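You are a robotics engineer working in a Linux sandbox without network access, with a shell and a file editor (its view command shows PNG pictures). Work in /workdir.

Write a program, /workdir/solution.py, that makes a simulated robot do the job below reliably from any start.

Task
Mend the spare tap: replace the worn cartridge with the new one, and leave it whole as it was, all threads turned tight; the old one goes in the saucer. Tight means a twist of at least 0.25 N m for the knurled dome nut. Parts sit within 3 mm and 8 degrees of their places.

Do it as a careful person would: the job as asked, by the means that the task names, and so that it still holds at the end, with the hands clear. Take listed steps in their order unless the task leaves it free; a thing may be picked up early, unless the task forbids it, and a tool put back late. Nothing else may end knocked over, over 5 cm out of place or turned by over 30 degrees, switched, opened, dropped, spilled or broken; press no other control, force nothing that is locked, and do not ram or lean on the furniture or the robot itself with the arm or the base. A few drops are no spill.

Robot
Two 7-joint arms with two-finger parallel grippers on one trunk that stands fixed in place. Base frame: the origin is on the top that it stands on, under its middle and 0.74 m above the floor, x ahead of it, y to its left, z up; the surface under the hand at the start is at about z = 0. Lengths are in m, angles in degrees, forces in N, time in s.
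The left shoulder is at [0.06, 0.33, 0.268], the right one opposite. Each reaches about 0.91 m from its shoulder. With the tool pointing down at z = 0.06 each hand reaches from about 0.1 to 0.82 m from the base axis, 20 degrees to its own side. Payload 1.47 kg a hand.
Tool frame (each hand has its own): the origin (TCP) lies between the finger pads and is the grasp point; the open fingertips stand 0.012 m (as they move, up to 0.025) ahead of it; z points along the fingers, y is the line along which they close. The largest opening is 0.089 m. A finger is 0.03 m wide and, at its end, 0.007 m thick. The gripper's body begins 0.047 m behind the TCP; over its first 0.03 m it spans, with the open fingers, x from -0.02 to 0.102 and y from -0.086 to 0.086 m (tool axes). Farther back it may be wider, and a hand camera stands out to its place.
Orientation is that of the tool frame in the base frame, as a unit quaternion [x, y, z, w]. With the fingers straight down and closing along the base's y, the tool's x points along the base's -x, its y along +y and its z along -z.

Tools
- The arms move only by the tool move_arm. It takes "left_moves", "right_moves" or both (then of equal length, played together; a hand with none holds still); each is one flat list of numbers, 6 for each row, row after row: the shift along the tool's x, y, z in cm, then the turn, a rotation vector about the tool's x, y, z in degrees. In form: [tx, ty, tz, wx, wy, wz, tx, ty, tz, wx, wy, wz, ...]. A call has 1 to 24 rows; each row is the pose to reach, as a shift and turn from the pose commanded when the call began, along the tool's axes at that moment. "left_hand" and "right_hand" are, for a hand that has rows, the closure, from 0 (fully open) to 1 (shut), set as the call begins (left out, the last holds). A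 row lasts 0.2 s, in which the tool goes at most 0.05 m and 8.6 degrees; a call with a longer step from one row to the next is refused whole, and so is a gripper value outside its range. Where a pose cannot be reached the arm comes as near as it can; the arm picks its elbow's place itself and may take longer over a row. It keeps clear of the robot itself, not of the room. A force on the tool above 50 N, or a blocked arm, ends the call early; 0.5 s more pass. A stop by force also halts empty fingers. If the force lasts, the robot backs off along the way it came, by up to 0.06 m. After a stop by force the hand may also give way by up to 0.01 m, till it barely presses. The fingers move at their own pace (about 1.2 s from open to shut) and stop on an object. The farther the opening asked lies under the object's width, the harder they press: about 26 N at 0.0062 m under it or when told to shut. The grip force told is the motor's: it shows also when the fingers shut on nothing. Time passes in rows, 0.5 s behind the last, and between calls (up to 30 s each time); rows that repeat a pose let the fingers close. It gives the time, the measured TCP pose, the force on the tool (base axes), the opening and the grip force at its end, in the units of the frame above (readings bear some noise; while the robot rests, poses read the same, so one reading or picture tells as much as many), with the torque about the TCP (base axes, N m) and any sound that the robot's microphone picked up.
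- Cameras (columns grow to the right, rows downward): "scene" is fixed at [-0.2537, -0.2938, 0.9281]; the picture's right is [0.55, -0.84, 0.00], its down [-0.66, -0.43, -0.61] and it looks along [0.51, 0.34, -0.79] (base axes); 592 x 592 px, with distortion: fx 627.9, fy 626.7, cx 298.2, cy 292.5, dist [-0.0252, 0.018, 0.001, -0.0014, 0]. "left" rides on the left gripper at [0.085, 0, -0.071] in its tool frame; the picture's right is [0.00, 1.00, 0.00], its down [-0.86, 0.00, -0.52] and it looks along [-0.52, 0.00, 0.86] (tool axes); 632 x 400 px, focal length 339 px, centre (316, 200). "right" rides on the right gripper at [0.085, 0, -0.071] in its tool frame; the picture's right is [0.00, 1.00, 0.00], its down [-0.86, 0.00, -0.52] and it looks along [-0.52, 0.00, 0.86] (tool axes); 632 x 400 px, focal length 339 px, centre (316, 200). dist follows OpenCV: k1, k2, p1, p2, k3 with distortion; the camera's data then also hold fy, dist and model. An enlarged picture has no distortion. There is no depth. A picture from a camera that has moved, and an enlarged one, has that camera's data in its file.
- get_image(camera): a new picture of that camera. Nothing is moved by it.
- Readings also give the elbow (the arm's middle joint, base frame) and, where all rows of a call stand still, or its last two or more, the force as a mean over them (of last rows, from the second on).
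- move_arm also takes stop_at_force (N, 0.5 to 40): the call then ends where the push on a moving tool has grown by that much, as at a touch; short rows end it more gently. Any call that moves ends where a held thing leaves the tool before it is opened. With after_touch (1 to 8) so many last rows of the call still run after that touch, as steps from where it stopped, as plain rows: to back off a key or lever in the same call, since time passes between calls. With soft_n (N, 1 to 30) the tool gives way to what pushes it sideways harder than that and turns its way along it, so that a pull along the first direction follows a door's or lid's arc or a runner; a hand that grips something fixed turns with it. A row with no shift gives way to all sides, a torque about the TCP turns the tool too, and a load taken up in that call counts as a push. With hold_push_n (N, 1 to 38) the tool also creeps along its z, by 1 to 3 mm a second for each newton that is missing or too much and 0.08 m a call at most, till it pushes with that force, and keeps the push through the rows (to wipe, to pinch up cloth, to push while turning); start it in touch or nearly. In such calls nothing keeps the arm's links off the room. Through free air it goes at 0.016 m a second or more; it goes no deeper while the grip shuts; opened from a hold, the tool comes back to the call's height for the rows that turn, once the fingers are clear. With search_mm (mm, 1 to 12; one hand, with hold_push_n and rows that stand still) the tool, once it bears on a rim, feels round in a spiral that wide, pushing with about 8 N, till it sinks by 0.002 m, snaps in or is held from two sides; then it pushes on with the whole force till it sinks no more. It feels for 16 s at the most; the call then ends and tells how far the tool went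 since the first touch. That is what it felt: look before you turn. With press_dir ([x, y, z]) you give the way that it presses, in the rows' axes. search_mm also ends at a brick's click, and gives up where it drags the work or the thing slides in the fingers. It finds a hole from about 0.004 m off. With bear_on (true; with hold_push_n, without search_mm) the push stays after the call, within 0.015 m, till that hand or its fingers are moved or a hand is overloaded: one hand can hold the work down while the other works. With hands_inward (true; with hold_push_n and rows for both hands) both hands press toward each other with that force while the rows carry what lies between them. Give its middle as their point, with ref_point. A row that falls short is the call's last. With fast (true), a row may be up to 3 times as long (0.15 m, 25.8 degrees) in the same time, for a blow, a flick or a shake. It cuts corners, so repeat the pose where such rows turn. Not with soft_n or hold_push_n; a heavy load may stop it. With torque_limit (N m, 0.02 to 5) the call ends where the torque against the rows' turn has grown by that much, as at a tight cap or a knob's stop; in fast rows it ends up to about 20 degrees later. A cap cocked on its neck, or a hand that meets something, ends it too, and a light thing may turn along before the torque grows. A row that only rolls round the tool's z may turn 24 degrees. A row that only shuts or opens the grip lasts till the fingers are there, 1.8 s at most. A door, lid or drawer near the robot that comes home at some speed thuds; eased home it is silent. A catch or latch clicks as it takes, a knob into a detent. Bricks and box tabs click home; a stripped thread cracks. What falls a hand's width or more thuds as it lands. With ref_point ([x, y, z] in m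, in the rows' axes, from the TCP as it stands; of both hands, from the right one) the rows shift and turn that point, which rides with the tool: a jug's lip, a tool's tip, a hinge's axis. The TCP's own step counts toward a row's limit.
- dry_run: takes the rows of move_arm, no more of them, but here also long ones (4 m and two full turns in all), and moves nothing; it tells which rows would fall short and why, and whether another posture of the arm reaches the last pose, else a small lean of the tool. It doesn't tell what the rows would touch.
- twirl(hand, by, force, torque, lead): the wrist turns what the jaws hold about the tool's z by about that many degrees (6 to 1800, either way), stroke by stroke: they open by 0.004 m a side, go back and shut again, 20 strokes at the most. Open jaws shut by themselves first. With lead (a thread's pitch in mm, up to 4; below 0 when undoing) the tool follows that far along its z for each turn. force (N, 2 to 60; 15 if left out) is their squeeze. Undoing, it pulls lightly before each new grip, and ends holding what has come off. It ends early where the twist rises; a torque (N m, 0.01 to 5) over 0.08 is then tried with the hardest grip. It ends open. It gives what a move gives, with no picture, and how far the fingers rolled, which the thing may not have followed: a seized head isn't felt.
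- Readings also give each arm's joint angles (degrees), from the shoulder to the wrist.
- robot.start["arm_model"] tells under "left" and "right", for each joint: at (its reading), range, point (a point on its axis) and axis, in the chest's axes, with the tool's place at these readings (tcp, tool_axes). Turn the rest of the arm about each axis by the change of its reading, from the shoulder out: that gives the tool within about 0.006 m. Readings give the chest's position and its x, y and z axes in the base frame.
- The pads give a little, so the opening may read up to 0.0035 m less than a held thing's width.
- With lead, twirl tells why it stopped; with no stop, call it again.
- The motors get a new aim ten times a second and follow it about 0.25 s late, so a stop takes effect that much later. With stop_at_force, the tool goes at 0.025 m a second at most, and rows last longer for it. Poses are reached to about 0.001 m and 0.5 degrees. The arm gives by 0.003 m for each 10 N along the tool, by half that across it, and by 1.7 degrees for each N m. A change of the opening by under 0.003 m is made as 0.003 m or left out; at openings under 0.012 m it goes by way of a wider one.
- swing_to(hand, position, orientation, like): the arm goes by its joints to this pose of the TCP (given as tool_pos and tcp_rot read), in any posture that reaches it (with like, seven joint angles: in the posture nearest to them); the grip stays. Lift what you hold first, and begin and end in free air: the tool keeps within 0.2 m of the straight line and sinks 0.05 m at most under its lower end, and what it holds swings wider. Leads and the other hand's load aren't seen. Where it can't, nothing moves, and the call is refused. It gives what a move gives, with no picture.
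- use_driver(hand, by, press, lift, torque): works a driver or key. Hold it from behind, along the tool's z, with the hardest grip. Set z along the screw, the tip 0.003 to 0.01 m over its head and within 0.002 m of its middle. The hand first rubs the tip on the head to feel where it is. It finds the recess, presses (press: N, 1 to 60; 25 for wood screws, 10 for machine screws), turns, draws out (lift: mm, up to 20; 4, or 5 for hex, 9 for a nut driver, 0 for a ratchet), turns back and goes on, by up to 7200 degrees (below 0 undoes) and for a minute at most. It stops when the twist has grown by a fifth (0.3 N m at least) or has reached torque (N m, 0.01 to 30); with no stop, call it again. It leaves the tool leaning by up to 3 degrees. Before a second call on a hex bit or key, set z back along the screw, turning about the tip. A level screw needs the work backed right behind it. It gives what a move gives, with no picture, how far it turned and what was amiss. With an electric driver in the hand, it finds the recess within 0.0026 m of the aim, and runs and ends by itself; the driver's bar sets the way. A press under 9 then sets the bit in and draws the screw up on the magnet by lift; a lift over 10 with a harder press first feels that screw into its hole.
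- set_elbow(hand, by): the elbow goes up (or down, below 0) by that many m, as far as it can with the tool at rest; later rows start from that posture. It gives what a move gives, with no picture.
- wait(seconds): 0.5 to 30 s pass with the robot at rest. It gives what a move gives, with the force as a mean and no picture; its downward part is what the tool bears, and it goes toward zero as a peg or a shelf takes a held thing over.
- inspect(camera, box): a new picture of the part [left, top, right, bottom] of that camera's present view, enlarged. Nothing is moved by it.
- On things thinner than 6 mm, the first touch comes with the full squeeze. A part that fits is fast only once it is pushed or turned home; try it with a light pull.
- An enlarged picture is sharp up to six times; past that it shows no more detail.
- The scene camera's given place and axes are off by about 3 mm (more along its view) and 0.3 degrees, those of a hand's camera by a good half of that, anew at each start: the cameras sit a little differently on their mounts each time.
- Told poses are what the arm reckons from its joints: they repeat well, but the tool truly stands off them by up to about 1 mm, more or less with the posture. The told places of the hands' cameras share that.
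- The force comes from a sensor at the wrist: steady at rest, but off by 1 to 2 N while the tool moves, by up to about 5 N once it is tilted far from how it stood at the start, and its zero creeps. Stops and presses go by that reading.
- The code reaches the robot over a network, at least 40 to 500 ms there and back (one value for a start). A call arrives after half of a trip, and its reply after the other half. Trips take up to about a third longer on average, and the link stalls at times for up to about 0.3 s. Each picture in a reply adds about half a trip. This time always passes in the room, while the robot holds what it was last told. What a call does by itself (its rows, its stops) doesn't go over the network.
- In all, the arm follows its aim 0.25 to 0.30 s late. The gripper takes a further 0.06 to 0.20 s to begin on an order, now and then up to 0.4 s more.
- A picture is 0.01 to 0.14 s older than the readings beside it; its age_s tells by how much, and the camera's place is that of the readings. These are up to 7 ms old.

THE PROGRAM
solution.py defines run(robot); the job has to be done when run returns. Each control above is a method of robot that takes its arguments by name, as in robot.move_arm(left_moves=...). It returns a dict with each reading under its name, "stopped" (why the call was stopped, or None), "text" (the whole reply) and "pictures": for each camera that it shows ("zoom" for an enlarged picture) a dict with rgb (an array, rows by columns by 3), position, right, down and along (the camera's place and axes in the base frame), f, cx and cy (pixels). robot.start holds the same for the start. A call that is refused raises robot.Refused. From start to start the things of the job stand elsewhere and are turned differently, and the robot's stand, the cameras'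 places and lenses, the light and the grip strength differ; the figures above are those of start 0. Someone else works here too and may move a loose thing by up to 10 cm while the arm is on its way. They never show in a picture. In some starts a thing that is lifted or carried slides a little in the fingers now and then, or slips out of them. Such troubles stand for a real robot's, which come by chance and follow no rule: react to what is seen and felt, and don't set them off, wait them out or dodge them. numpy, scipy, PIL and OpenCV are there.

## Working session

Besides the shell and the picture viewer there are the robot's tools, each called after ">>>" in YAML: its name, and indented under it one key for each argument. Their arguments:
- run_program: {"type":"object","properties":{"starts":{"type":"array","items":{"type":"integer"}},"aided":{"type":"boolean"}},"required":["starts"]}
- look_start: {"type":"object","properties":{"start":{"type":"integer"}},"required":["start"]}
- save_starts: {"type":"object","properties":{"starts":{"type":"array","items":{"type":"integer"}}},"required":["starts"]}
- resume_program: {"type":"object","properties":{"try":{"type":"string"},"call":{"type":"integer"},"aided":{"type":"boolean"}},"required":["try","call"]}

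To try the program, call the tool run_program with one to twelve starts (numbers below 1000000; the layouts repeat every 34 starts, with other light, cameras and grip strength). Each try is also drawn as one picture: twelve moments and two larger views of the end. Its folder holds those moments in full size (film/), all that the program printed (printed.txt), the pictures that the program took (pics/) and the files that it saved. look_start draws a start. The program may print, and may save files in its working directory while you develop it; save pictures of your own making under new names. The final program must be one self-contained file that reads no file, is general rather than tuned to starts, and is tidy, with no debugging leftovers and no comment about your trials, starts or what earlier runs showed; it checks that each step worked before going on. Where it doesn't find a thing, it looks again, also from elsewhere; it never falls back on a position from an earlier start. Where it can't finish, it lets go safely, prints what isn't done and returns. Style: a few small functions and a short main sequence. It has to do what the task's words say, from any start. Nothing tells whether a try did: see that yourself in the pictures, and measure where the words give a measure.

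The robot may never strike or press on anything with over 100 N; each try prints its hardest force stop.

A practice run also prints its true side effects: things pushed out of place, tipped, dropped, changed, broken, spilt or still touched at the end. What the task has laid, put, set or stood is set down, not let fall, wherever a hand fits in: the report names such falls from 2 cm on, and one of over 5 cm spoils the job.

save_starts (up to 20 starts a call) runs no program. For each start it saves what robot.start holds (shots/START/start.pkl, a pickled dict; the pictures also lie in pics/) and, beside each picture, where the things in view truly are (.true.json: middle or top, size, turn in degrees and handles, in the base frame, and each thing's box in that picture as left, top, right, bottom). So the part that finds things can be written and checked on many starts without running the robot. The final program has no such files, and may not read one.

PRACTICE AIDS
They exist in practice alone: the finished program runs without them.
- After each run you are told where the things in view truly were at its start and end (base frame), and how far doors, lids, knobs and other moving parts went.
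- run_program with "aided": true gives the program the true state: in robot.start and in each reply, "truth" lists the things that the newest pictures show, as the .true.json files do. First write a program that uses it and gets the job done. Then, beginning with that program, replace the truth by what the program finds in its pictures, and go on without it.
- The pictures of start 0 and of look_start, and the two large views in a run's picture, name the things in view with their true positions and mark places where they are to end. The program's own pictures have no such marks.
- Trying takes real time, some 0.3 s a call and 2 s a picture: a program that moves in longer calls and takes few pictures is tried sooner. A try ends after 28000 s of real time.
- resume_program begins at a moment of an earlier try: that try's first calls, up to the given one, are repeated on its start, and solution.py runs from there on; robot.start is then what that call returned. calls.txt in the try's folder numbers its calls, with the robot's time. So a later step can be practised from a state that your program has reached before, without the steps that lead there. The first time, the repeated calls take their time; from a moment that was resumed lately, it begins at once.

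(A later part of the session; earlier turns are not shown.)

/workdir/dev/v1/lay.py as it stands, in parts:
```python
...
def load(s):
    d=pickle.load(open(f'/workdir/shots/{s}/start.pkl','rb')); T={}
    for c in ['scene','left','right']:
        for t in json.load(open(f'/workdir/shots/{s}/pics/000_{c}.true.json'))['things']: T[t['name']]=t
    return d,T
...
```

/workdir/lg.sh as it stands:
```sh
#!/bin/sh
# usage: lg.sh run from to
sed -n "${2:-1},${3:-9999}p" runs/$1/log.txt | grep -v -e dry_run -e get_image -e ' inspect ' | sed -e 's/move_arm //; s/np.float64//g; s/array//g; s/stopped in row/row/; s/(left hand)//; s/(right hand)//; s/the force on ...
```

```bash
cd /workdir && ./lg.sh 020_start172 880 1400 200 | grep -v -e 'route' -e swing_to -e locate -e spots | head -150
```

```text
## fetch:handle
## move_aside:handle
## take_hold:handle
576 898.6 r {'h 0.32} p [ 0.4537 -0.3032 0.2761] yaw -24.7 F [-0.2 -1.1 0.8] Tz 0.07 o 0.06 g 0.1 q [ 0 -27 7 139 -7 54 35] 
 measured handle [ 0.425 -0.286 0.027] tilt 169 yaw -60 err [ 0.2 -0.7 1.1] true tilt 171 yaw -61
582 904.4 r {'saf': 12} p [ 0.4257 -0.2884 0.0741] yaw -60.5 F [-0.2 -1. 0.8] Tz 0.04 o 0.06 g 0.0 q [ 5 -3 1 149 0 34 67] 
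583 907.1 r {'saf': 8} p [ 0.4261 -0.2883 0.0243] yaw -60.5 F [-0.3 -1.1 0.6] Tz 0.03 o 0.06 g 0.1 q [ 5 6 1 150 0 24 67] 
584 909.1 r {'h 1.0} p [ 0.426 -0.2883 0.0243] yaw -60.0 F [-0.1 -1.2 0.7] Tz 0.04 o 0.0423 g 25.5 q [ 5 6 1 150 0 24 66] 
## lift:
585 911.6 r {'saf': 20} p [ 0.4257 -0.2883 0.0578] yaw -60.1 F [ 0. -1.1 -0.4] Tz 0.03 o 0.0423 g 25.2 q [ 5 0 1 150 0 30 66] 
586 912.9 r p [ 0.4255 -0.2885 0.1095] yaw -60.1 F [-0.2 -1.1 -0.5] Tz 0.03 o 0.0423 g 25.4 q [ 5 -8 1 148 1 41 66] 
## put_aside:
## carry_over:
590 923.5 r {'saf': 6} p [ 0.375 -0.212 0.0329] yaw -60.0 F [-0.6 -1.4 -0.6] Tz 0.19 o 0.0423 g 25.6 q [ 96 36 -39 139 -45 60 155] 
591 925.6 r {'saf': 3} p [ 0.3747 -0.2123 0.0251] yaw -59.8 F [-0.4 -1.6 1.4] Tz 0.18 o 0.0423 g 25.5 q [ 95 38 -38 138 -44 59 156] STOP row 8 : 
592 926.9 r {'h 0.32} p [ 0.3747 -0.2124 0.025 ] yaw -59.8 F [-0.4 -1.6 0.7] Tz 0.18 o 0.0596 g 0.0 q [ 95 38 -38 138 -44 59 156] 
593 928.6 r p [ 0.3349 -0.1425 0.054 ] yaw -59.7 F [-0.5 -1.6 0.5] Tz 0.18 o 0.0596 g 0.2 q [100 34 -33 131 -36 72 152] 
## search:handle
## examine:handle
594 930.3 r {'h 0.0} p [ 0.3352 -0.1427 0.0539] yaw -59.8 F [-0.4 -1.4 0.6] Tz 0.17 o 0.0884 g 0.0 q [100 34 -33 131 -36 72 152] 
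 examined handle [ 0.38 -0.22 0. ] 0.64 [ 0.392 -0.249 0.027] tilt 170 yaw -60 err [-1.1 -1.2 -0.2] true tilt 171 yaw -60 3 s
## move_aside:handle
## take_hold:handle
609 951.3 r {'h 0.32} p [ 0.4177 -0.2848 0.2144] yaw -59.9 F [ 0. -1.1 0.7] Tz 0.02 o 0.0596 g 0.0 q [ 9 -20 -2 140 0 61 68] 
 measured handle [ 0.392 -0.249 0.027] tilt 170 yaw -61 err [-1.4 -0.9 -0.2] true tilt 171 yaw -60
614 955.3 r {'saf': 12} p [ 0.4003 -0.2642 0.0755] yaw -60.6 F [ 0. -1. 1.] Tz 0.02 o 0.0596 g 0.0 q [ -1 -3 5 148 20 43 49] 
615 958.0 r {'saf': 8} p [ 0.394 -0.253 0.0271] yaw -60.6 F [ 0. -0.9 0.7] Tz 0.02 o 0.0596 g 0.2 q [ 1 5 7 150 25 33 47] 
616 960.0 r {'h 1.0} p [ 0.3941 -0.2531 0.0273] yaw -60.6 F [ 0.1 -0.9 1. ] Tz 0.02 o 0.0423 g 25.5 q [ 1 5 7 150 25 33 47] 
## lift:
617 962.5 r {'saf': 20} p [ 0.3942 -0.2538 0.0602] yaw -60.6 F [-0.1 -0.9 -0.4] Tz 0.01 o 0.0423 g 25.5 q [ 0 -1 6 150 22 39 49] 
618 963.8 r p [ 0.4007 -0.2658 0.11 ] yaw -60.6 F [-0.1 -1. -0.6] Tz 0.01 o 0.0423 g 25.5 q [ -1 -8 5 146 19 50 51] 
## put_aside:
## carry_over:
## trouble the handle is not where it should be
## trouble the handle is not where it should be
## trouble the handle is not where it should be
## trouble the handle is not where it should be
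## trouble the handle is not where it should be
## clear_hands:
620 969.1 r {'h 0.66} p [ 0.3324 -0.2309 0.0901] yaw -60.8 F [-0.2 -0.9 0.8] Tz 0.02 o 0.03 g 0.0 q [ 16 -18 3 159 5 43 76] 
621 972.1 r {'saf': 15} p [ 0.3381 -0.232 0.1509] yaw -60.8 F [-0.2 -0.9 0.7] Tz 0.01 o 0.03 g 0.0 q [ 15 -25 3 154 4 56 76] 
## search:handle
## examine:handle
622 974.3 r {'h 0.0} p [ 0.3379 -0.2319 0.1505] yaw -60.8 F [-0.1 -0.9 0.7] Tz 0.01 o 0.0888 g 0.0 q [ 15 -25 3 154 4 56 76] 
 examined handle [ 0.33 -0.23 0.06] 0.68 [ 0.369 -0.255 0.028] tilt 172 yaw -63 err [-0.9 -0.9 -1.2] true tilt 171 yaw -64 3 s
## press_the_handle_on:
## fetch:handle
## move_aside:handle
## take_hold:handle
636 991.3 r {'h 0.32} p [ 0.3994 -0.2631 0.2144] yaw -25.0 F [-0.3 -0.9 0.7] Tz 0.02 o 0.0596 g 0.0 q [ 10 -23 2 142 0 61 36] 
 measured handle [ 0.37 -0.255 0.028] tilt 172 yaw -63 err [-0.4 -0.8 -1.2] true tilt 171 yaw -64
641 995.4 r {'saf': 12} p [ 0.3796 -0.268 0.0726] yaw -63.8 F [ 0. -0.9 0.7] Tz 0.01 o 0.0596 g 0.0 q [ 6 -4 -1 150 17 45 54] 
642 998.1 r {'saf': 8} p [ 0.3718 -0.2585 0.0259] yaw -63.7 F [ 0. -1.2 4. ] Tz 0.01 o 0.06 g 0.6 q [ 7 3 0 152 22 36 51] 
643 1000.1 r {'h 1.0} p [ 0.3746 -0.2574 0.028 ] yaw -63.6 F [1.5 0.7 8.9] Tz 0.02 o 0.0423 g 25.8 q [ 7 3 0 152 23 36 51] 
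## lift:
644 1002.8 r {'saf': 20} p [ 0.3746 -0.2579 0.061 ] yaw -63.6 F [-0.1 -0.8 -0.5] Tz 0.01 o 0.0423 g 25.4 q [ 7 -3 0 151 20 42 54] 
645 1004.1 r p [ 0.3837 -0.2692 0.1112] yaw -63.7 F [-0.1 -0.7 -0.6] Tz 0.01 o 0.0423 g 25.5 q [ 5 -10 -1 148 16 52 56] 
## put_aside:
## carry_over:
649 1014.8 r {'saf': 6} p [ 0.3762 -0.207 0.0327] yaw -59.9 F [-0.7 -1.1 -0.7] Tz 0.18 o 0.0423 g 25.8 q [101 40 -43 138 -40 58 152] 
650 1016.9 r {'saf': 3} p [ 0.3763 -0.2071 0.0261] yaw -59.9 F [-0.8 -1.2 0.8] Tz 0.19 o 0.0423 g 25.9 q [100 41 -43 138 -40 57 152] STOP row 7 : 
651 1018.2 r {'h 0.32} p [ 0.3763 -0.2071 0.0261] yaw -59.9 F [-0.7 -1.1 0.4] Tz 0.17 o 0.0596 g 0.1 q [100 41 -43 138 -40 57 152] 
652 1019.9 r p [ 0.3365 -0.1375 0.0553] yaw -59.9 F [-0.7 -1. 0.4] Tz 0.17 o 0.0596 g 0.0 q [105 37 -39 130 -33 70 149] 
## search:handle
## examine:handle
653 1021.6 r {'h 0.0} p [ 0.3365 -0.1377 0.0552] yaw -59.9 F [-0.6 -1.1 0.4] Tz 0.16 o 0.0888 g 0.0 q [105 37 -39 130 -33 70 149] 
 examined handle [ 0.38 -0.22 0. ] 0.62 [ 0.402 -0.243 0.026] tilt 171 yaw -59 err [-0.9 -1.1 -0.9] true tilt 171 yaw -58 4 s
## move_aside:handle
## take_hold:handle
668 1044.1 r {'h 0.32} p [ 0.4174 -0.2844 0.215 ] yaw -59.8 F [-0.1 -1.1 0.5] Tz 0.03 o 0.0596 g 0.2 q [ 10 -20 -2 140 -1 61 68] 
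 measured handle [ 0.402 -0.242 0.026] tilt 171 yaw -59 err [-1.1 -0.1 -0.9] true tilt 171 yaw -58
673 1048.2 r {'saf': 12} p [ 0.4098 -0.2572 0.0752] yaw -58.7 F [ 0. -0.9 0.7] Tz 0.0 o 0.0596 g 0.0 q [ 5 -1 0 146 21 42 48] 
674 1050.9 r {'saf': 8} p [ 0.4047 -0.2458 0.0275] yaw -58.7 F [ 0. -0.8 0.8] Tz 0.02 o 0.0596 g 0.0 q [ 6 6 2 148 26 33 44] 
675 1052.9 r {'h 1.0} p [ 0.4046 -0.246 0.0278] yaw -58.7 F [-1.1 -1. 3.6] Tz -0.01 o 0.0423 g 26.1 q [ 6 6 2 148 26 33 44] 
## lift:
676 1055.4 r {'saf': 20} p [ 0.4047 -0.2463 0.0606] yaw -58.7 F [ 0. -0.6 -0.5] Tz 0.0 o 0.0423 g 25.5 q [ 6 0 1 148 23 39 48] 
677 1056.7 r p [ 0.4101 -0.259 0.1113] yaw -58.8 F [-0.1 -0.9 -0.5] Tz 0.0 o 0.0423 g 25.1 q [ 5 -6 0 145 19 49 50] 
## put_aside:
## carry_over:
682 1069.1 r {'saf': 6} p [ 0.3728 -0.2083 0.0339] yaw -60.3 F [-0.6 -1.2 -0.5] Tz 0.16 o 0.0423 g 25.9 q [ 92 34 -35 138 -46 63 157] 
683 1071.4 r {'saf': 3} p [ 0.3731 -0.2083 0.0253] yaw -60.3 F [-0.6 -1.3 1. ] Tz 0.16 o 0.0423 g 25.2 q [ 91 36 -34 138 -46 62 158] STOP row 8 : 
684 1072.7 r {'h 0.32} p [ 0.3731 -0.2083 0.0253] yaw -60.3 F [-0.5 -1.2 0.6] Tz 0.15 o 0.0596 g 0.1 q [ 91 36 -34 138 -46 62 158] 
685 1074.3 r p [ 0.3328 -0.1382 0.0539] yaw -60.4 F [-0.6 -1.5 0.4] Tz 0.18 o 0.0596 g 0.1 q [ 96 33 -29 130 -38 74 154] 
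## search:handle
## examine:handle
686 1076.2 r {'h 0.0} p [ 0.3331 -0.1384 0.0538] yaw -60.3 F [-0.6 -1.4 0.4] Tz 0.18 o 0.0888 g 0.0 q [ 96 33 -29 130 -38 74 154] 
 examined handle [ 0.38 -0.22 0. ] 0.63 [ 0.389 -0.249 0.026] tilt 172 yaw -70 err [-1.1 -0.7 -2.1] true tilt 171 yaw -69 4 s
## move_aside:handle
## take_hold:handle
701 1098.4 r {'h 0.32} p [ 0.4179 -0.2847 0.2147] yaw -59.7 F [-0.3 -0.9 0.6] Tz 0.02 o 0.0596 g 0.0 q [ 9 -20 -2 140 0 61 68] 
 measured handle [ 0.389 -0.248 0.026] tilt 172 yaw -70 err [-1.3 -0.4 -2.1] true tilt 171 yaw -69
706 1102.6 r {'saf': 12} p [ 0.3888 -0.2503 0.0733] yaw -69.5 F [-0.3 -0.9 0.6] Tz 0.02 o 0.0596 g 0.2 q [ 14 -9 0 156 0 32 83] 
707 1105.3 r {'saf': 8} p [ 0.39 -0.2498 0.0231] yaw -69.5 F [ 0. -0.8 0.7] Tz 0.02 o 0.0596 g 0.0 q [ 13 2 0 157 1 20 83] 
708 1107.3 r {'h 1.0} p [ 0.3901 -0.2499 0.0244] yaw -69.6 F [-1.3 -1.2 3.4] Tz 0.0 o 0.0423 g 25.6 q [ 13 2 0 157 0 21 83] 
## lift:
709 1109.8 r {'saf': 20} p [ 0.3901 -0.2503 0.0577] yaw -69.6 F [ 0. -0.8 -0.7] Tz 0.01 o 0.0423 g 25.6 q [ 13 -5 0 156 0 28 83] 
710 1111.1 r p [ 0.3882 -0.2503 0.1097] yaw -69.5 F [-0.3 -0.9 -0.4] Tz 0.01 o 0.0423 g 25.7 q [ 13 -15 0 154 0 40 83] 
## put_aside:
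## carry_over:
714 1121.0 r {'saf': 6} p [ 0.3747 -0.2111 0.0338] yaw -60.1 F [-0.7 -1.3 -0.6] Tz 0.18 o 0.0423 g 25.5 q [ 96 36 -39 139 -44 60 155] 
715 1123.2 r {'saf': 3} p [ 0.3746 -0.2113 0.0248] yaw -59.9 F [-0.7 -1.4 1. ] Tz 0.16 o 0.0423 g 25.3 q [ 95 38 -38 138 -44 59 156] STOP row 8 : 
716 1124.5 r {'h 0.32} p [ 0.3745 -0.2113 0.0247] yaw -59.9 F [-0.7 -1.3 0.5] Tz 0.17 o 0.0596 g 0.1 q [ 95 38 -38 138 -44 59 156] 
717 1126.2 r p [ 0.3342 -0.1421 0.0542] yaw -59.9 F [-0.7 -1.6 0.5] Tz 0.19 o 0.0596 g 0.0 q [100 34 -33 131 -36 72 152] 
## search:handle
## examine:handle
718 1128.1 r {'h 0.0} p [ 0.3342 -0.1416 0.0539] yaw -59.9 F [-0.7 -1.4 0.5] Tz 0.18 o 0.0888 g 0.0 q [100 34 -33 131 -36 72 152] 
 examined handle [ 0.38 -0.22 0. ] 0.65 [ 0.394 -0.238 0.026] tilt 172 yaw -57 err [-0.9 -1.5 -1.7] true tilt 171 yaw -56 4 s
## move_aside:handle
## take_hold:handle
733 1149.6 r {'h 0.32} p [ 0.4172 -0.2851 0.2148] yaw -59.9 F [-0.2 -1. 0.7] Tz 0.02 o 0.0596 g 0.1 q [ 5 -20 2 140 1 61 66] 
 measured handle [ 0.394 -0.237 0.026] tilt 172 yaw -57 err [-0.7 -0.2 -1.7] true tilt 171 yaw -56
738 1153.7 r {'saf': 12} p [ 0.4029 -0.2518 0.0755] yaw -56.5 F [ 0. -0.8 0.8] Tz 0.0 o 0.0596 g 0.1 q [ 9 -2 -2 147 20 43 48] 
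739 1156.4 r {'saf': 8} p [ 0.3962 -0.2406 0.0271] yaw -56.5 F [-0.2 -0.8 0.6] Tz -0.01 o 0.0596 g 0.1 q [ 10 6 0 148 25 34 44] 
740 1158.4 r {'h 1.0} p [ 0.3965 -0.2407 0.0273] yaw -56.6 F [-0.3 -0.8 0.7] Tz -0.01 o 0.0423 g 25.5 q [ 10 6 -1 148 25 34 44] 
## lift:
741 1160.9 r {'saf': 20} p [ 0.3964 -0.2407 0.0605] yaw -56.5 F [-0.1 -0.8 -0.7] Tz -0.01 o 0.0423 g 25.4 q [ 10 0 -1 148 22 40 48] 
742 1162.1 r p [ 0.4037 -0.2523 0.1108] yaw -56.8 F [ 0. -0.7 0.4] Tz -0.01 o 0.0264 g 0.9 q [ 8 -7 -2 145 17 50 51] STOP row 3 : the held thing left the tool; the commanded pose is now the 
## trouble the handle is not where it should be
## trouble the handle is not where it should be
## trouble the handle is not where it should be
## trouble the handle is not where it should be
## clear_hands:
743 1163.5 r {'h 0.56} p [ 0.4041 -0.2521 0.1109] yaw -56.8 F [-0.2 -0.8 0.6] Tz -0.02 o 0.0384 g 0.0 q [ 8 -7 -2 145 17 50 51] 
744 1166.6 r {'saf': 15} p [ 0.412 -0.2652 0.1687] yaw -56.8 F [-0.3 -0.9 0.5] Tz -0.02 o 0.0384 g 0.1 q [ 7 -12 -3 139 14 60 52] 
## search:handle
## examine:handle
745 1168.7 r {'h 0.0} p [ 0.4118 -0.2651 0.1687] yaw -56.8 F [-0.2 -0.8 0.6] Tz -0.02 o 0.0888 g 0.1 q [ 7 -12 -3 139 14 60 52] 
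 examined handle [ 0.4 -0.25 0.08] 0.70 [ 0.401 -0.241 0.026] tilt 171 yaw -61 err [-1.5 -1.1 -0.8] true tilt 171 yaw -60 4 s
## press_the_handle_on:
## fetch:handle
## move_aside:handle
## take_hold:handle
759 1187.2 r {'h 0.32} p [ 0.3912 -0.3755 0.3002] yaw -94.9 F [-0.5 -1.1 0.6] Tz 0.01 o 0.06 g 0.1 q [-11 -28 3 132 1 77 86] 
 measured handle [ 0.401 -0.24 0.026] tilt 171 yaw -61 err [-1.4 -0.2 -0.8] true tilt 171 yaw -60
765 1193.0 r {'saf': 12} p [ 0.4079 -0.2564 0.0753] yaw -60.3 F [-0.1 -0.7 1. ] Tz 0.01 o 0.06 g 0.1 q [ -4 -2 10 148 23 41 48] 
766 1195.7 r {'saf': 8} p [ 0.4023 -0.2445 0.0268] yaw -60.3 F [ 0. -0.7 0.6] Tz 0.0 o 0.06 g 0.0 q [ -3 6 12 149 27 32 46] 
767 1197.7 r {'h 1.0} p [ 0.4033 -0.2449 0.028 ] yaw -60.2 F [ 0. -2. 3.4] Tz 0.01 o 0.0423 g 25.7 q [ -3 6 11 149 26 32 46] 
## lift:
768 1200.2 r {'saf': 20} p [ 0.4029 -0.2447 0.0608] yaw -60.2 F [-0.3 -0.9 -0.5] Tz -0.02 o 0.0423 g 25.8 q [ -3 0 11 149 24 38 48] 
769 1201.5 r p [ 0.4083 -0.2584 0.1115] yaw -60.2 F [-0.1 -1.1 -0.5] Tz -0.01 o 0.0423 g 25.4 q [ -5 -8 9 146 21 48 50] 
## put_aside:
## carry_over:
773 1212.0 r {'saf': 6} p [ 0.3734 -0.2082 0.0341] yaw -60.0 F [-0.4 -1.3 -0.5] Tz 0.13 o 0.0423 g 26.1 q [ 94 35 -36 138 -45 62 156] 
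774 1214.1 r {'saf': 3} p [ 0.3731 -0.2079 0.0264] yaw -60.2 F [-0.7 -1.7 1.4] Tz 0.19 o 0.0423 g 25.3 q [ 93 37 -36 138 -45 61 156] STOP row 7 : 
775 1215.4 r {'h 0.32} p [ 0.3731 -0.2079 0.0263] yaw -60.2 F [-0.6 -1.6 0.8] Tz 0.18 o 0.0596 g 0.1 q [ 93 37 -36 138 -45 61 156] 
776 1217.1 r p [ 0.3327 -0.1384 0.0557] yaw -59.9 F [-0.6 -1.5 0.5] Tz 0.17 o 0.0596 g 0.1 q [ 98 34 -31 130 -37 74 153] 
## search:handle
## examine:handle
777 1218.9 r {'h 0.0} p [ 0.333 -0.1386 0.0556] yaw -60.3 F [-0.6 -1.6 0.5] Tz 0.17 o 0.0888 g 0.1 q [ 98 34 -31 130 -37 74 153] 
 examined handle [ 0.38 -0.22 0. ] 0.62 [ 0.396 -0.249 0.026] tilt 172 yaw -60 err [-0.9 -1.4 -1.8] true tilt 171 yaw -59 4 s
```

```bash
cd /workdir && cat dev/lay.py; ls shots | tr '\n' ' '; echo; python3 - <<'E'
import json,glob,numpy as np
for s in range(34):
    d={}
    for f in glob.glob(f'shots/{s}/pics/*.true.json'):
        j=json.load(open(f)); 
        for t in (j if isinstance(j,list) else j.get('things',j.get('truth',[]))): d[t['name']]=t
    print(s,' | '.join('%s %s %s'%(k[:9],np.round((v.get('centre') or v.get('top') or v.get('middle'))[:2],2).tolist(),round(v.get('yaw',0))) for k,v in sorted(d.items()) if k not in('tap handle',)))
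E
python3 -c "import mujoco" ; python3 -c "import pybullet"; cat dev/t_right.py dev/t_post.py dev/fake.py
```

```text
import pickle, json, numpy as np
def load(s):
    d=pickle.load(open(f'/workdir/shots/{s}/start.pkl','rb')); T={}
    for c in ['scene','left','right']:
        for t in json.load(open(f'/workdir/shots/{s}/pics/000_{c}.true.json'))['things']: T[t['name']]=t
    return d,T
if __name__=='__main__':
    for s in range(34):
        d,T=load(s)
        g=lambda n:(T[n].get('centre') or T[n].get('top'))[:2]+[T[n]['yaw']] if n in T else None
        print(s,'nut',g('knurled dome nut'),'new',g('new cartridge'),'sau',g('scrap tray'),'leaf',g('leaflet'),[n for n in T if n not in('knurled dome nut','new cartridge','scrap tray','leaflet','tap handle')], np.round(d['left_tool_pos'],2), np.round(d['right_tool_pos'],2))
0 1 10 11 12 13 14 15 16 17 18 19 2 20 21 22 23 24 25 26 27 28 29 3 30 31 32 33 4 5 6 7 8 9 
0 knurled d [0.17, 0.08] -90 | leaflet [0.44, 0.17] -95 | new cartr [0.24, -0.06] 96 | scrap tra [0.19, -0.21] -90
1 knurled d [0.17, 0.08] -90 | leaflet [0.44, 0.18] -81 | new cartr [0.05, 0.13] 2 | saucer [0.17, -0.14] 97 | scrap tra [0.17, -0.14] 97
2 knurled d [0.17, 0.18] -90 | leaflet [0.42, 0.2] -85 | new cartr [0.08, -0.08] 18 | saucer [0.19, -0.11] -90 | scrap tra [0.19, -0.11] -90
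3 knurled d [0.17, 0.13] -90 | leaflet [0.46, 0.17] -90 | saucer [0.19, -0.02] -46 | scrap tra [0.19, -0.02] -46
4 knurled d [0.17, 0.08] -90 | leaflet [0.47, 0.19] -90 | new cartr [0.09, -0.04] 103 | scrap tra [0.19, -0.21] -90
5 knurled d [0.17, 0.08] -90 | leaflet [0.46, -0.0] -100 | new cartr [0.01, -0.1] 91 | saucer [0.19, -0.21] -90
6 knurled d [0.17, 0.08] -90 | leaflet [0.43, 0.04] -85 | new cartr [0.13, -0.07] 130 | scrap tra [0.19, -0.21] -90
7 knurled d [0.17, 0.08] -90 | leaflet [0.48, 0.13] -96 | new cartr [0.11, -0.04] 46 | tape meas [0.52, -0.39] -70
8 knurled d [0.17, 0.13] -90 | leaflet [0.43, 0.1] -100 | new cartr [0.04, 0.09] -101 | scrap tra [0.19, -0.16] -90
9 knurled d [0.17, -0.02] -90 | leaflet [0.46, -0.05] -100 | new cartr [0.0, -0.12] -60 | saucer [0.18, -0.2] 79 | tape meas [0.52, -0.49] -70
10 knurled d [0.17, 0.08] -90 | leaflet [0.4, 0.16] -81 | new cartr [0.04, -0.11] -139 | saucer [0.17, -0.1] -21 | scrap tra [0.17, -0.1] -21
11 knurled d [0.17, 0.08] -90 | leaflet [0.43, -0.03] -94 | new cartr [0.11, -0.06] 48
12 knurled d [0.17, 0.08] -90 | leaflet [0.48, 0.08] -97 | new cartr [0.26, -0.02] 152 | saucer [0.19, -0.21] -90 | scrap tra [0.19, -0.21] -90
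13 knurled d [0.17, 0.08] -90 | leaflet [0.45, 0.0] -86 | scrap tra [0.19, -0.21] -90
14 knurled d [0.17, 0.13] -90 | leaflet [0.48, 0.2] -95 | new cartr [0.2, -0.04] -95
15 knurled d [0.13, 0.02] 90 | new cartr [0.29, 0.13] 101 | scrap tra [0.24, 0.29] -139
16 knurled d [0.17, 0.08] -90 | leaflet [0.44, -0.02] -93 | new cartr [0.08, -0.11] -99 | saucer [0.19, -0.21] -90
17 knurled d [0.17, 0.08] -90 | leaflet [0.41, -0.02] -100 | new cartr [0.19, -0.11] 155 | saucer [0.19, -0.21] -90
18 knurled d [0.08, 0.17] 90 | new cartr [0.24, 0.3] -146 | scrap tra [0.06, 0.46] 90
19 knurled d [0.17, 0.18] -90 | leaflet [0.42, 0.15] -101 | new cartr [0.03, -0.14] 135 | saucer [0.18, 0.02] 13 | scrap tra [0.18, 0.02] 13
20 knurled d [0.17, 0.18] -90 | leaflet [0.43, 0.28] -94 | new cartr [0.24, 0.12] -94
21 knurled d [0.17, 0.08] -90 | leaflet [0.45, 0.06] -87 | new cartr [0.22, -0.06] -149 | scrap tra [0.19, -0.21] -90
22 knurled d [0.17, 0.08] -90 | leaflet [0.47, 0.06] -100 | new cartr [0.27, -0.04] -173
23 knurled d [0.17, 0.13] -90 | leaflet [0.43, 0.1] -106 | new cartr [0.19, -0.02] -23 | scrap tra [0.1, -0.15] -101
24 knurled d [0.17, 0.08] -90 | leaflet [0.47, -0.02] -86 | new cartr [0.04, -0.08] -112 | saucer [0.17, -0.13] 83 | scrap tra [0.17, -0.13] 83
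25 knurled d [0.17, 0.08] -90 | leaflet [0.42, 0.12] -98 | new cartr [0.09, -0.2] 145 | scrap tra [0.21, -0.07] 178
26 knurled d [0.17, 0.18] -90 | leaflet [0.42, 0.22] -83 | new cartr [0.08, 0.15] 22 | scrap tra [0.19, -0.11] -90
27 knurled d [0.17, 0.18] -90 | leaflet [0.45, 0.26] -74 | new cartr [0.12, -0.18] 49 | scrap tra [0.17, 0.0] -176
28 knurled d [0.17, 0.08] -90 | leaflet [0.46, -0.02] -101 | new cartr [0.23, -0.07] -21 | scrap tra [0.11, -0.18] 172
29 knurled d [0.17, 0.08] -90 | leaflet [0.44, 0.18] -86 | new cartr [0.13, -0.09] 166 | scrap tra [0.19, -0.21] -90
30 knurled d [0.17, 0.08] -90 | leaflet [0.42, -0.03] -99 | new cartr [0.18, -0.06] 136 | scrap tra [0.09, -0.19] -102
31 knurled d [0.08, 0.17] 90 | new cartr [0.18, 0.29] -117 | scrap tra [0.06, 0.46] 90
32 knurled d [0.17, 0.08] -90 | leaflet [0.46, 0.03] -77 | new cartr [0.1, -0.23] -48 | saucer [0.2, -0.09] 44 | scrap tra [0.2, -0.09] 44
33 knurled d [0.17, 0.08] -90 | leaflet [0.42, 0.03] -104 | new cartr [0.16, -0.08] 112 | saucer [0.19, -0.21] -90
from t_post import *
from solution import *
f,b=setup(int(sys.argv[1])); b.low=(b.open>0); b.bare=b.low&(CELLS[...,0]>-0.06)&(CELLS[...,0]<0.58)&(abs(CELLS[...,1])<0.65)
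for a in b.arms: b.bare&=b.beside(a.chain.column)>0.02
b.main=arm=b.arms[1]
spots=list(islice(b.free_spots([arm]),12)); print([s[:2].round(2).tolist() for s,m in spots])
for name,att in (('new cartridge',turn('y',90)),('nut',turn('y',90)),('nut',DOWN),('handle',HANDLE.rests[36]),('handle',HANDLE.rests[72]),('handle',HANDLE.rests[108]),('nut',UPRIGHT)):
    keep=dict(b.places); t=time.time()
    b.places[name]=place=PARTS[name].set_on(spots[0][0],turn('z',RANDOM.uniform(0,360))@att)
    grips,width,costs=grip_costs(arm,name,True); k=costs.argmin(); g=grips[k]
    lean=lambda p:(round(np.degrees(np.arctan2(p[2,0],-p[2,2]))),round(np.degrees(np.arcsin(p[2,1]))))
    ways=ways_down(name,g,width); del b.places[name]
    print(name,'tilt %.0f'%tilt_of(place),len(grips),'grips; width',width,'pick lean',lean(place@g),'cost %.1f'%costs[k],'%.1fs'%(time.time()-t))
    for c,a in ways[:6:2]:
        t=time.time(); cs=[effort(arm,[g],width,[frame(s)@turn('z',y)@a for y in range(0,360,30)])[0] for s,m in spots]
        print('    tilt %.0f'%tilt_of(a),lean(a@g),np.round(cs),'%.1fs'%(time.time()-t))
    b.places=keep
import sys; sys.path.insert(0,'/workdir/dev')
from fake import *
np.set_printoptions(precision=2,suppress=True,linewidth=200)
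def setup(n):
    f=Fake(n); b=S.Bench(f); T={t['name']:t for t in f.start['truth']}
    for name in ('handle','new cartridge'):
        p=S.true_place(b,name)
        if p is not None: b.places[name]=p
    s=T.get('scrap tray') or T.get('saucer')
    b.places['saucer']=S.place_of('saucer',s) if s else S.standing(0.19,T['knurled dome nut']['centre'][1]-0.29,0,0)
    S.set_tap(b,b.places['handle'])
    leaf=S.CELLS[...,0]<-0.1
    if 'leaflet' in T:
        t=T['leaflet']; local=S.apply(S.inv(S.standing(*t['centre'],t['yaw'])),S.CELLS)
        leaf=(abs(local[...,0])<t['size'][0]/2)&(abs(local[...,1])<t['size'][1]/2)
    b.open=S.distance_to(leaf)
    return f,b
if __name__=='__main__':
  for n in map(int,sys.argv[1:]):
    f,b=setup(n); t=time.time()
    if 'new cartridge' not in b.places: continue
    arm=S.choose_arm(b); print(n,arm.side,'%.1fs'%(time.time()-t),end=' ')
    for a in b.arms:
        print('|',a.side[0],'nut %.1f'%S.effort(a,'nut',[b.places['nut']]).min(),end=' ')
        for name,t in (('new cartridge',[S.seat_of(b,'new cartridge')]),('worn cartridge',S.turned(b.places['saucer']))):
            c=S.effort(a,name,[b.places[name]]); d=S.effort(a,name,t); k=(c+d).argmin(); print(name[:4],'g%d %.1f+%.1f'%(k,c[k],d[k]),end=' ')
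    print()
import sys, time, numpy as np
sys.path.insert(0,'/workdir/dev'); sys.path.insert(0,'/workdir')
from lay import load
import solution as S
from scipy.spatial.transform import Rotation as Rot
class Fake:
    class Refused(Exception): pass
    def __init__(s,n):
        s.start,T=load(n); s.start['truth']=list(T.values()); s.st=dict(s.start); s.t=0; s.swings=0
        s.ch={h:S.Chain(s.start['arm_model'][h],np.array(s.start['chest position'])) for h in ('left','right')}
    def put(s,h,q):
        P=s.ch[h].poses(q[None])[0]
        s.st[h+'_joint angles']=np.degrees(q); s.st[h+'_tool_pos']=P[:3,3]; s.st[h+'_tcp_rot']=Rot.from_matrix(P[:3,:3]).as_quat()
    def rep(s,**k): return {**s.st,'text':'ok','stopped':None,'pictures':{},'time_s':s.t,**k}
    def swing_to(s,hand,position,orientation,like):
        s.t+=1+abs(np.array(like)-s.st[hand+'_joint angles']).max()/45; s.swings+=1
        s.put(hand,np.radians(like)); return s.rep()
    def dry_run(s,**k): return s.rep()
    def move_arm(s,**k):
        for h in ('left','right'):
            if h+'_moves' in k:
                q=np.radians([s.st[h+'_joint angles']]); P=s.ch[h].poses(q)[0]
                for r in np.reshape(k[h+'_moves'],(-1,6)):
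                    if not r[:5].any(): 
                        q0=np.radians([s.st[h+'_joint angles']]); q=q0+np.radians(r[5])*np.eye(7)[6]*np.sign(s.ch[h].axis[6]@s.ch[h].tool[:3,2])
                    else: q,ok=s.ch[h].solve(P@S.frame(r[:3]/100,Rot.from_rotvec(r[3:],degrees=True).as_matrix()),q,8)
                    s.t+=0.2
                s.put(h,q[0]); s.t+=0.6
            if h+'_hand' in k: s.st[h+'_opening']=0.089*(1-k[h+'_hand'])
        return s.rep()
    def get_image(s,camera): return s.rep(pictures={camera:s.start['pictures'][camera]})
    def inspect(s,camera,box): return s.rep(pictures={'zoom':s.start['pictures'][camera]})
if __name__=='__main__':
    import os; os.makedirs('/tmp/fake',exist_ok=True); os.chdir('/tmp/fake')
    for n in map(int,sys.argv[1:]):
        f=Fake(n); print('--',n,end=' '); S.run(f); print('   swings',f.swings,[t for t in S.TEXT if t.startswith(('left','right'))])Traceback (most recent call last):
  File "<string>", line 1, in <module>
    import pybullet
ModuleNotFoundError: No module named 'pybullet'
```

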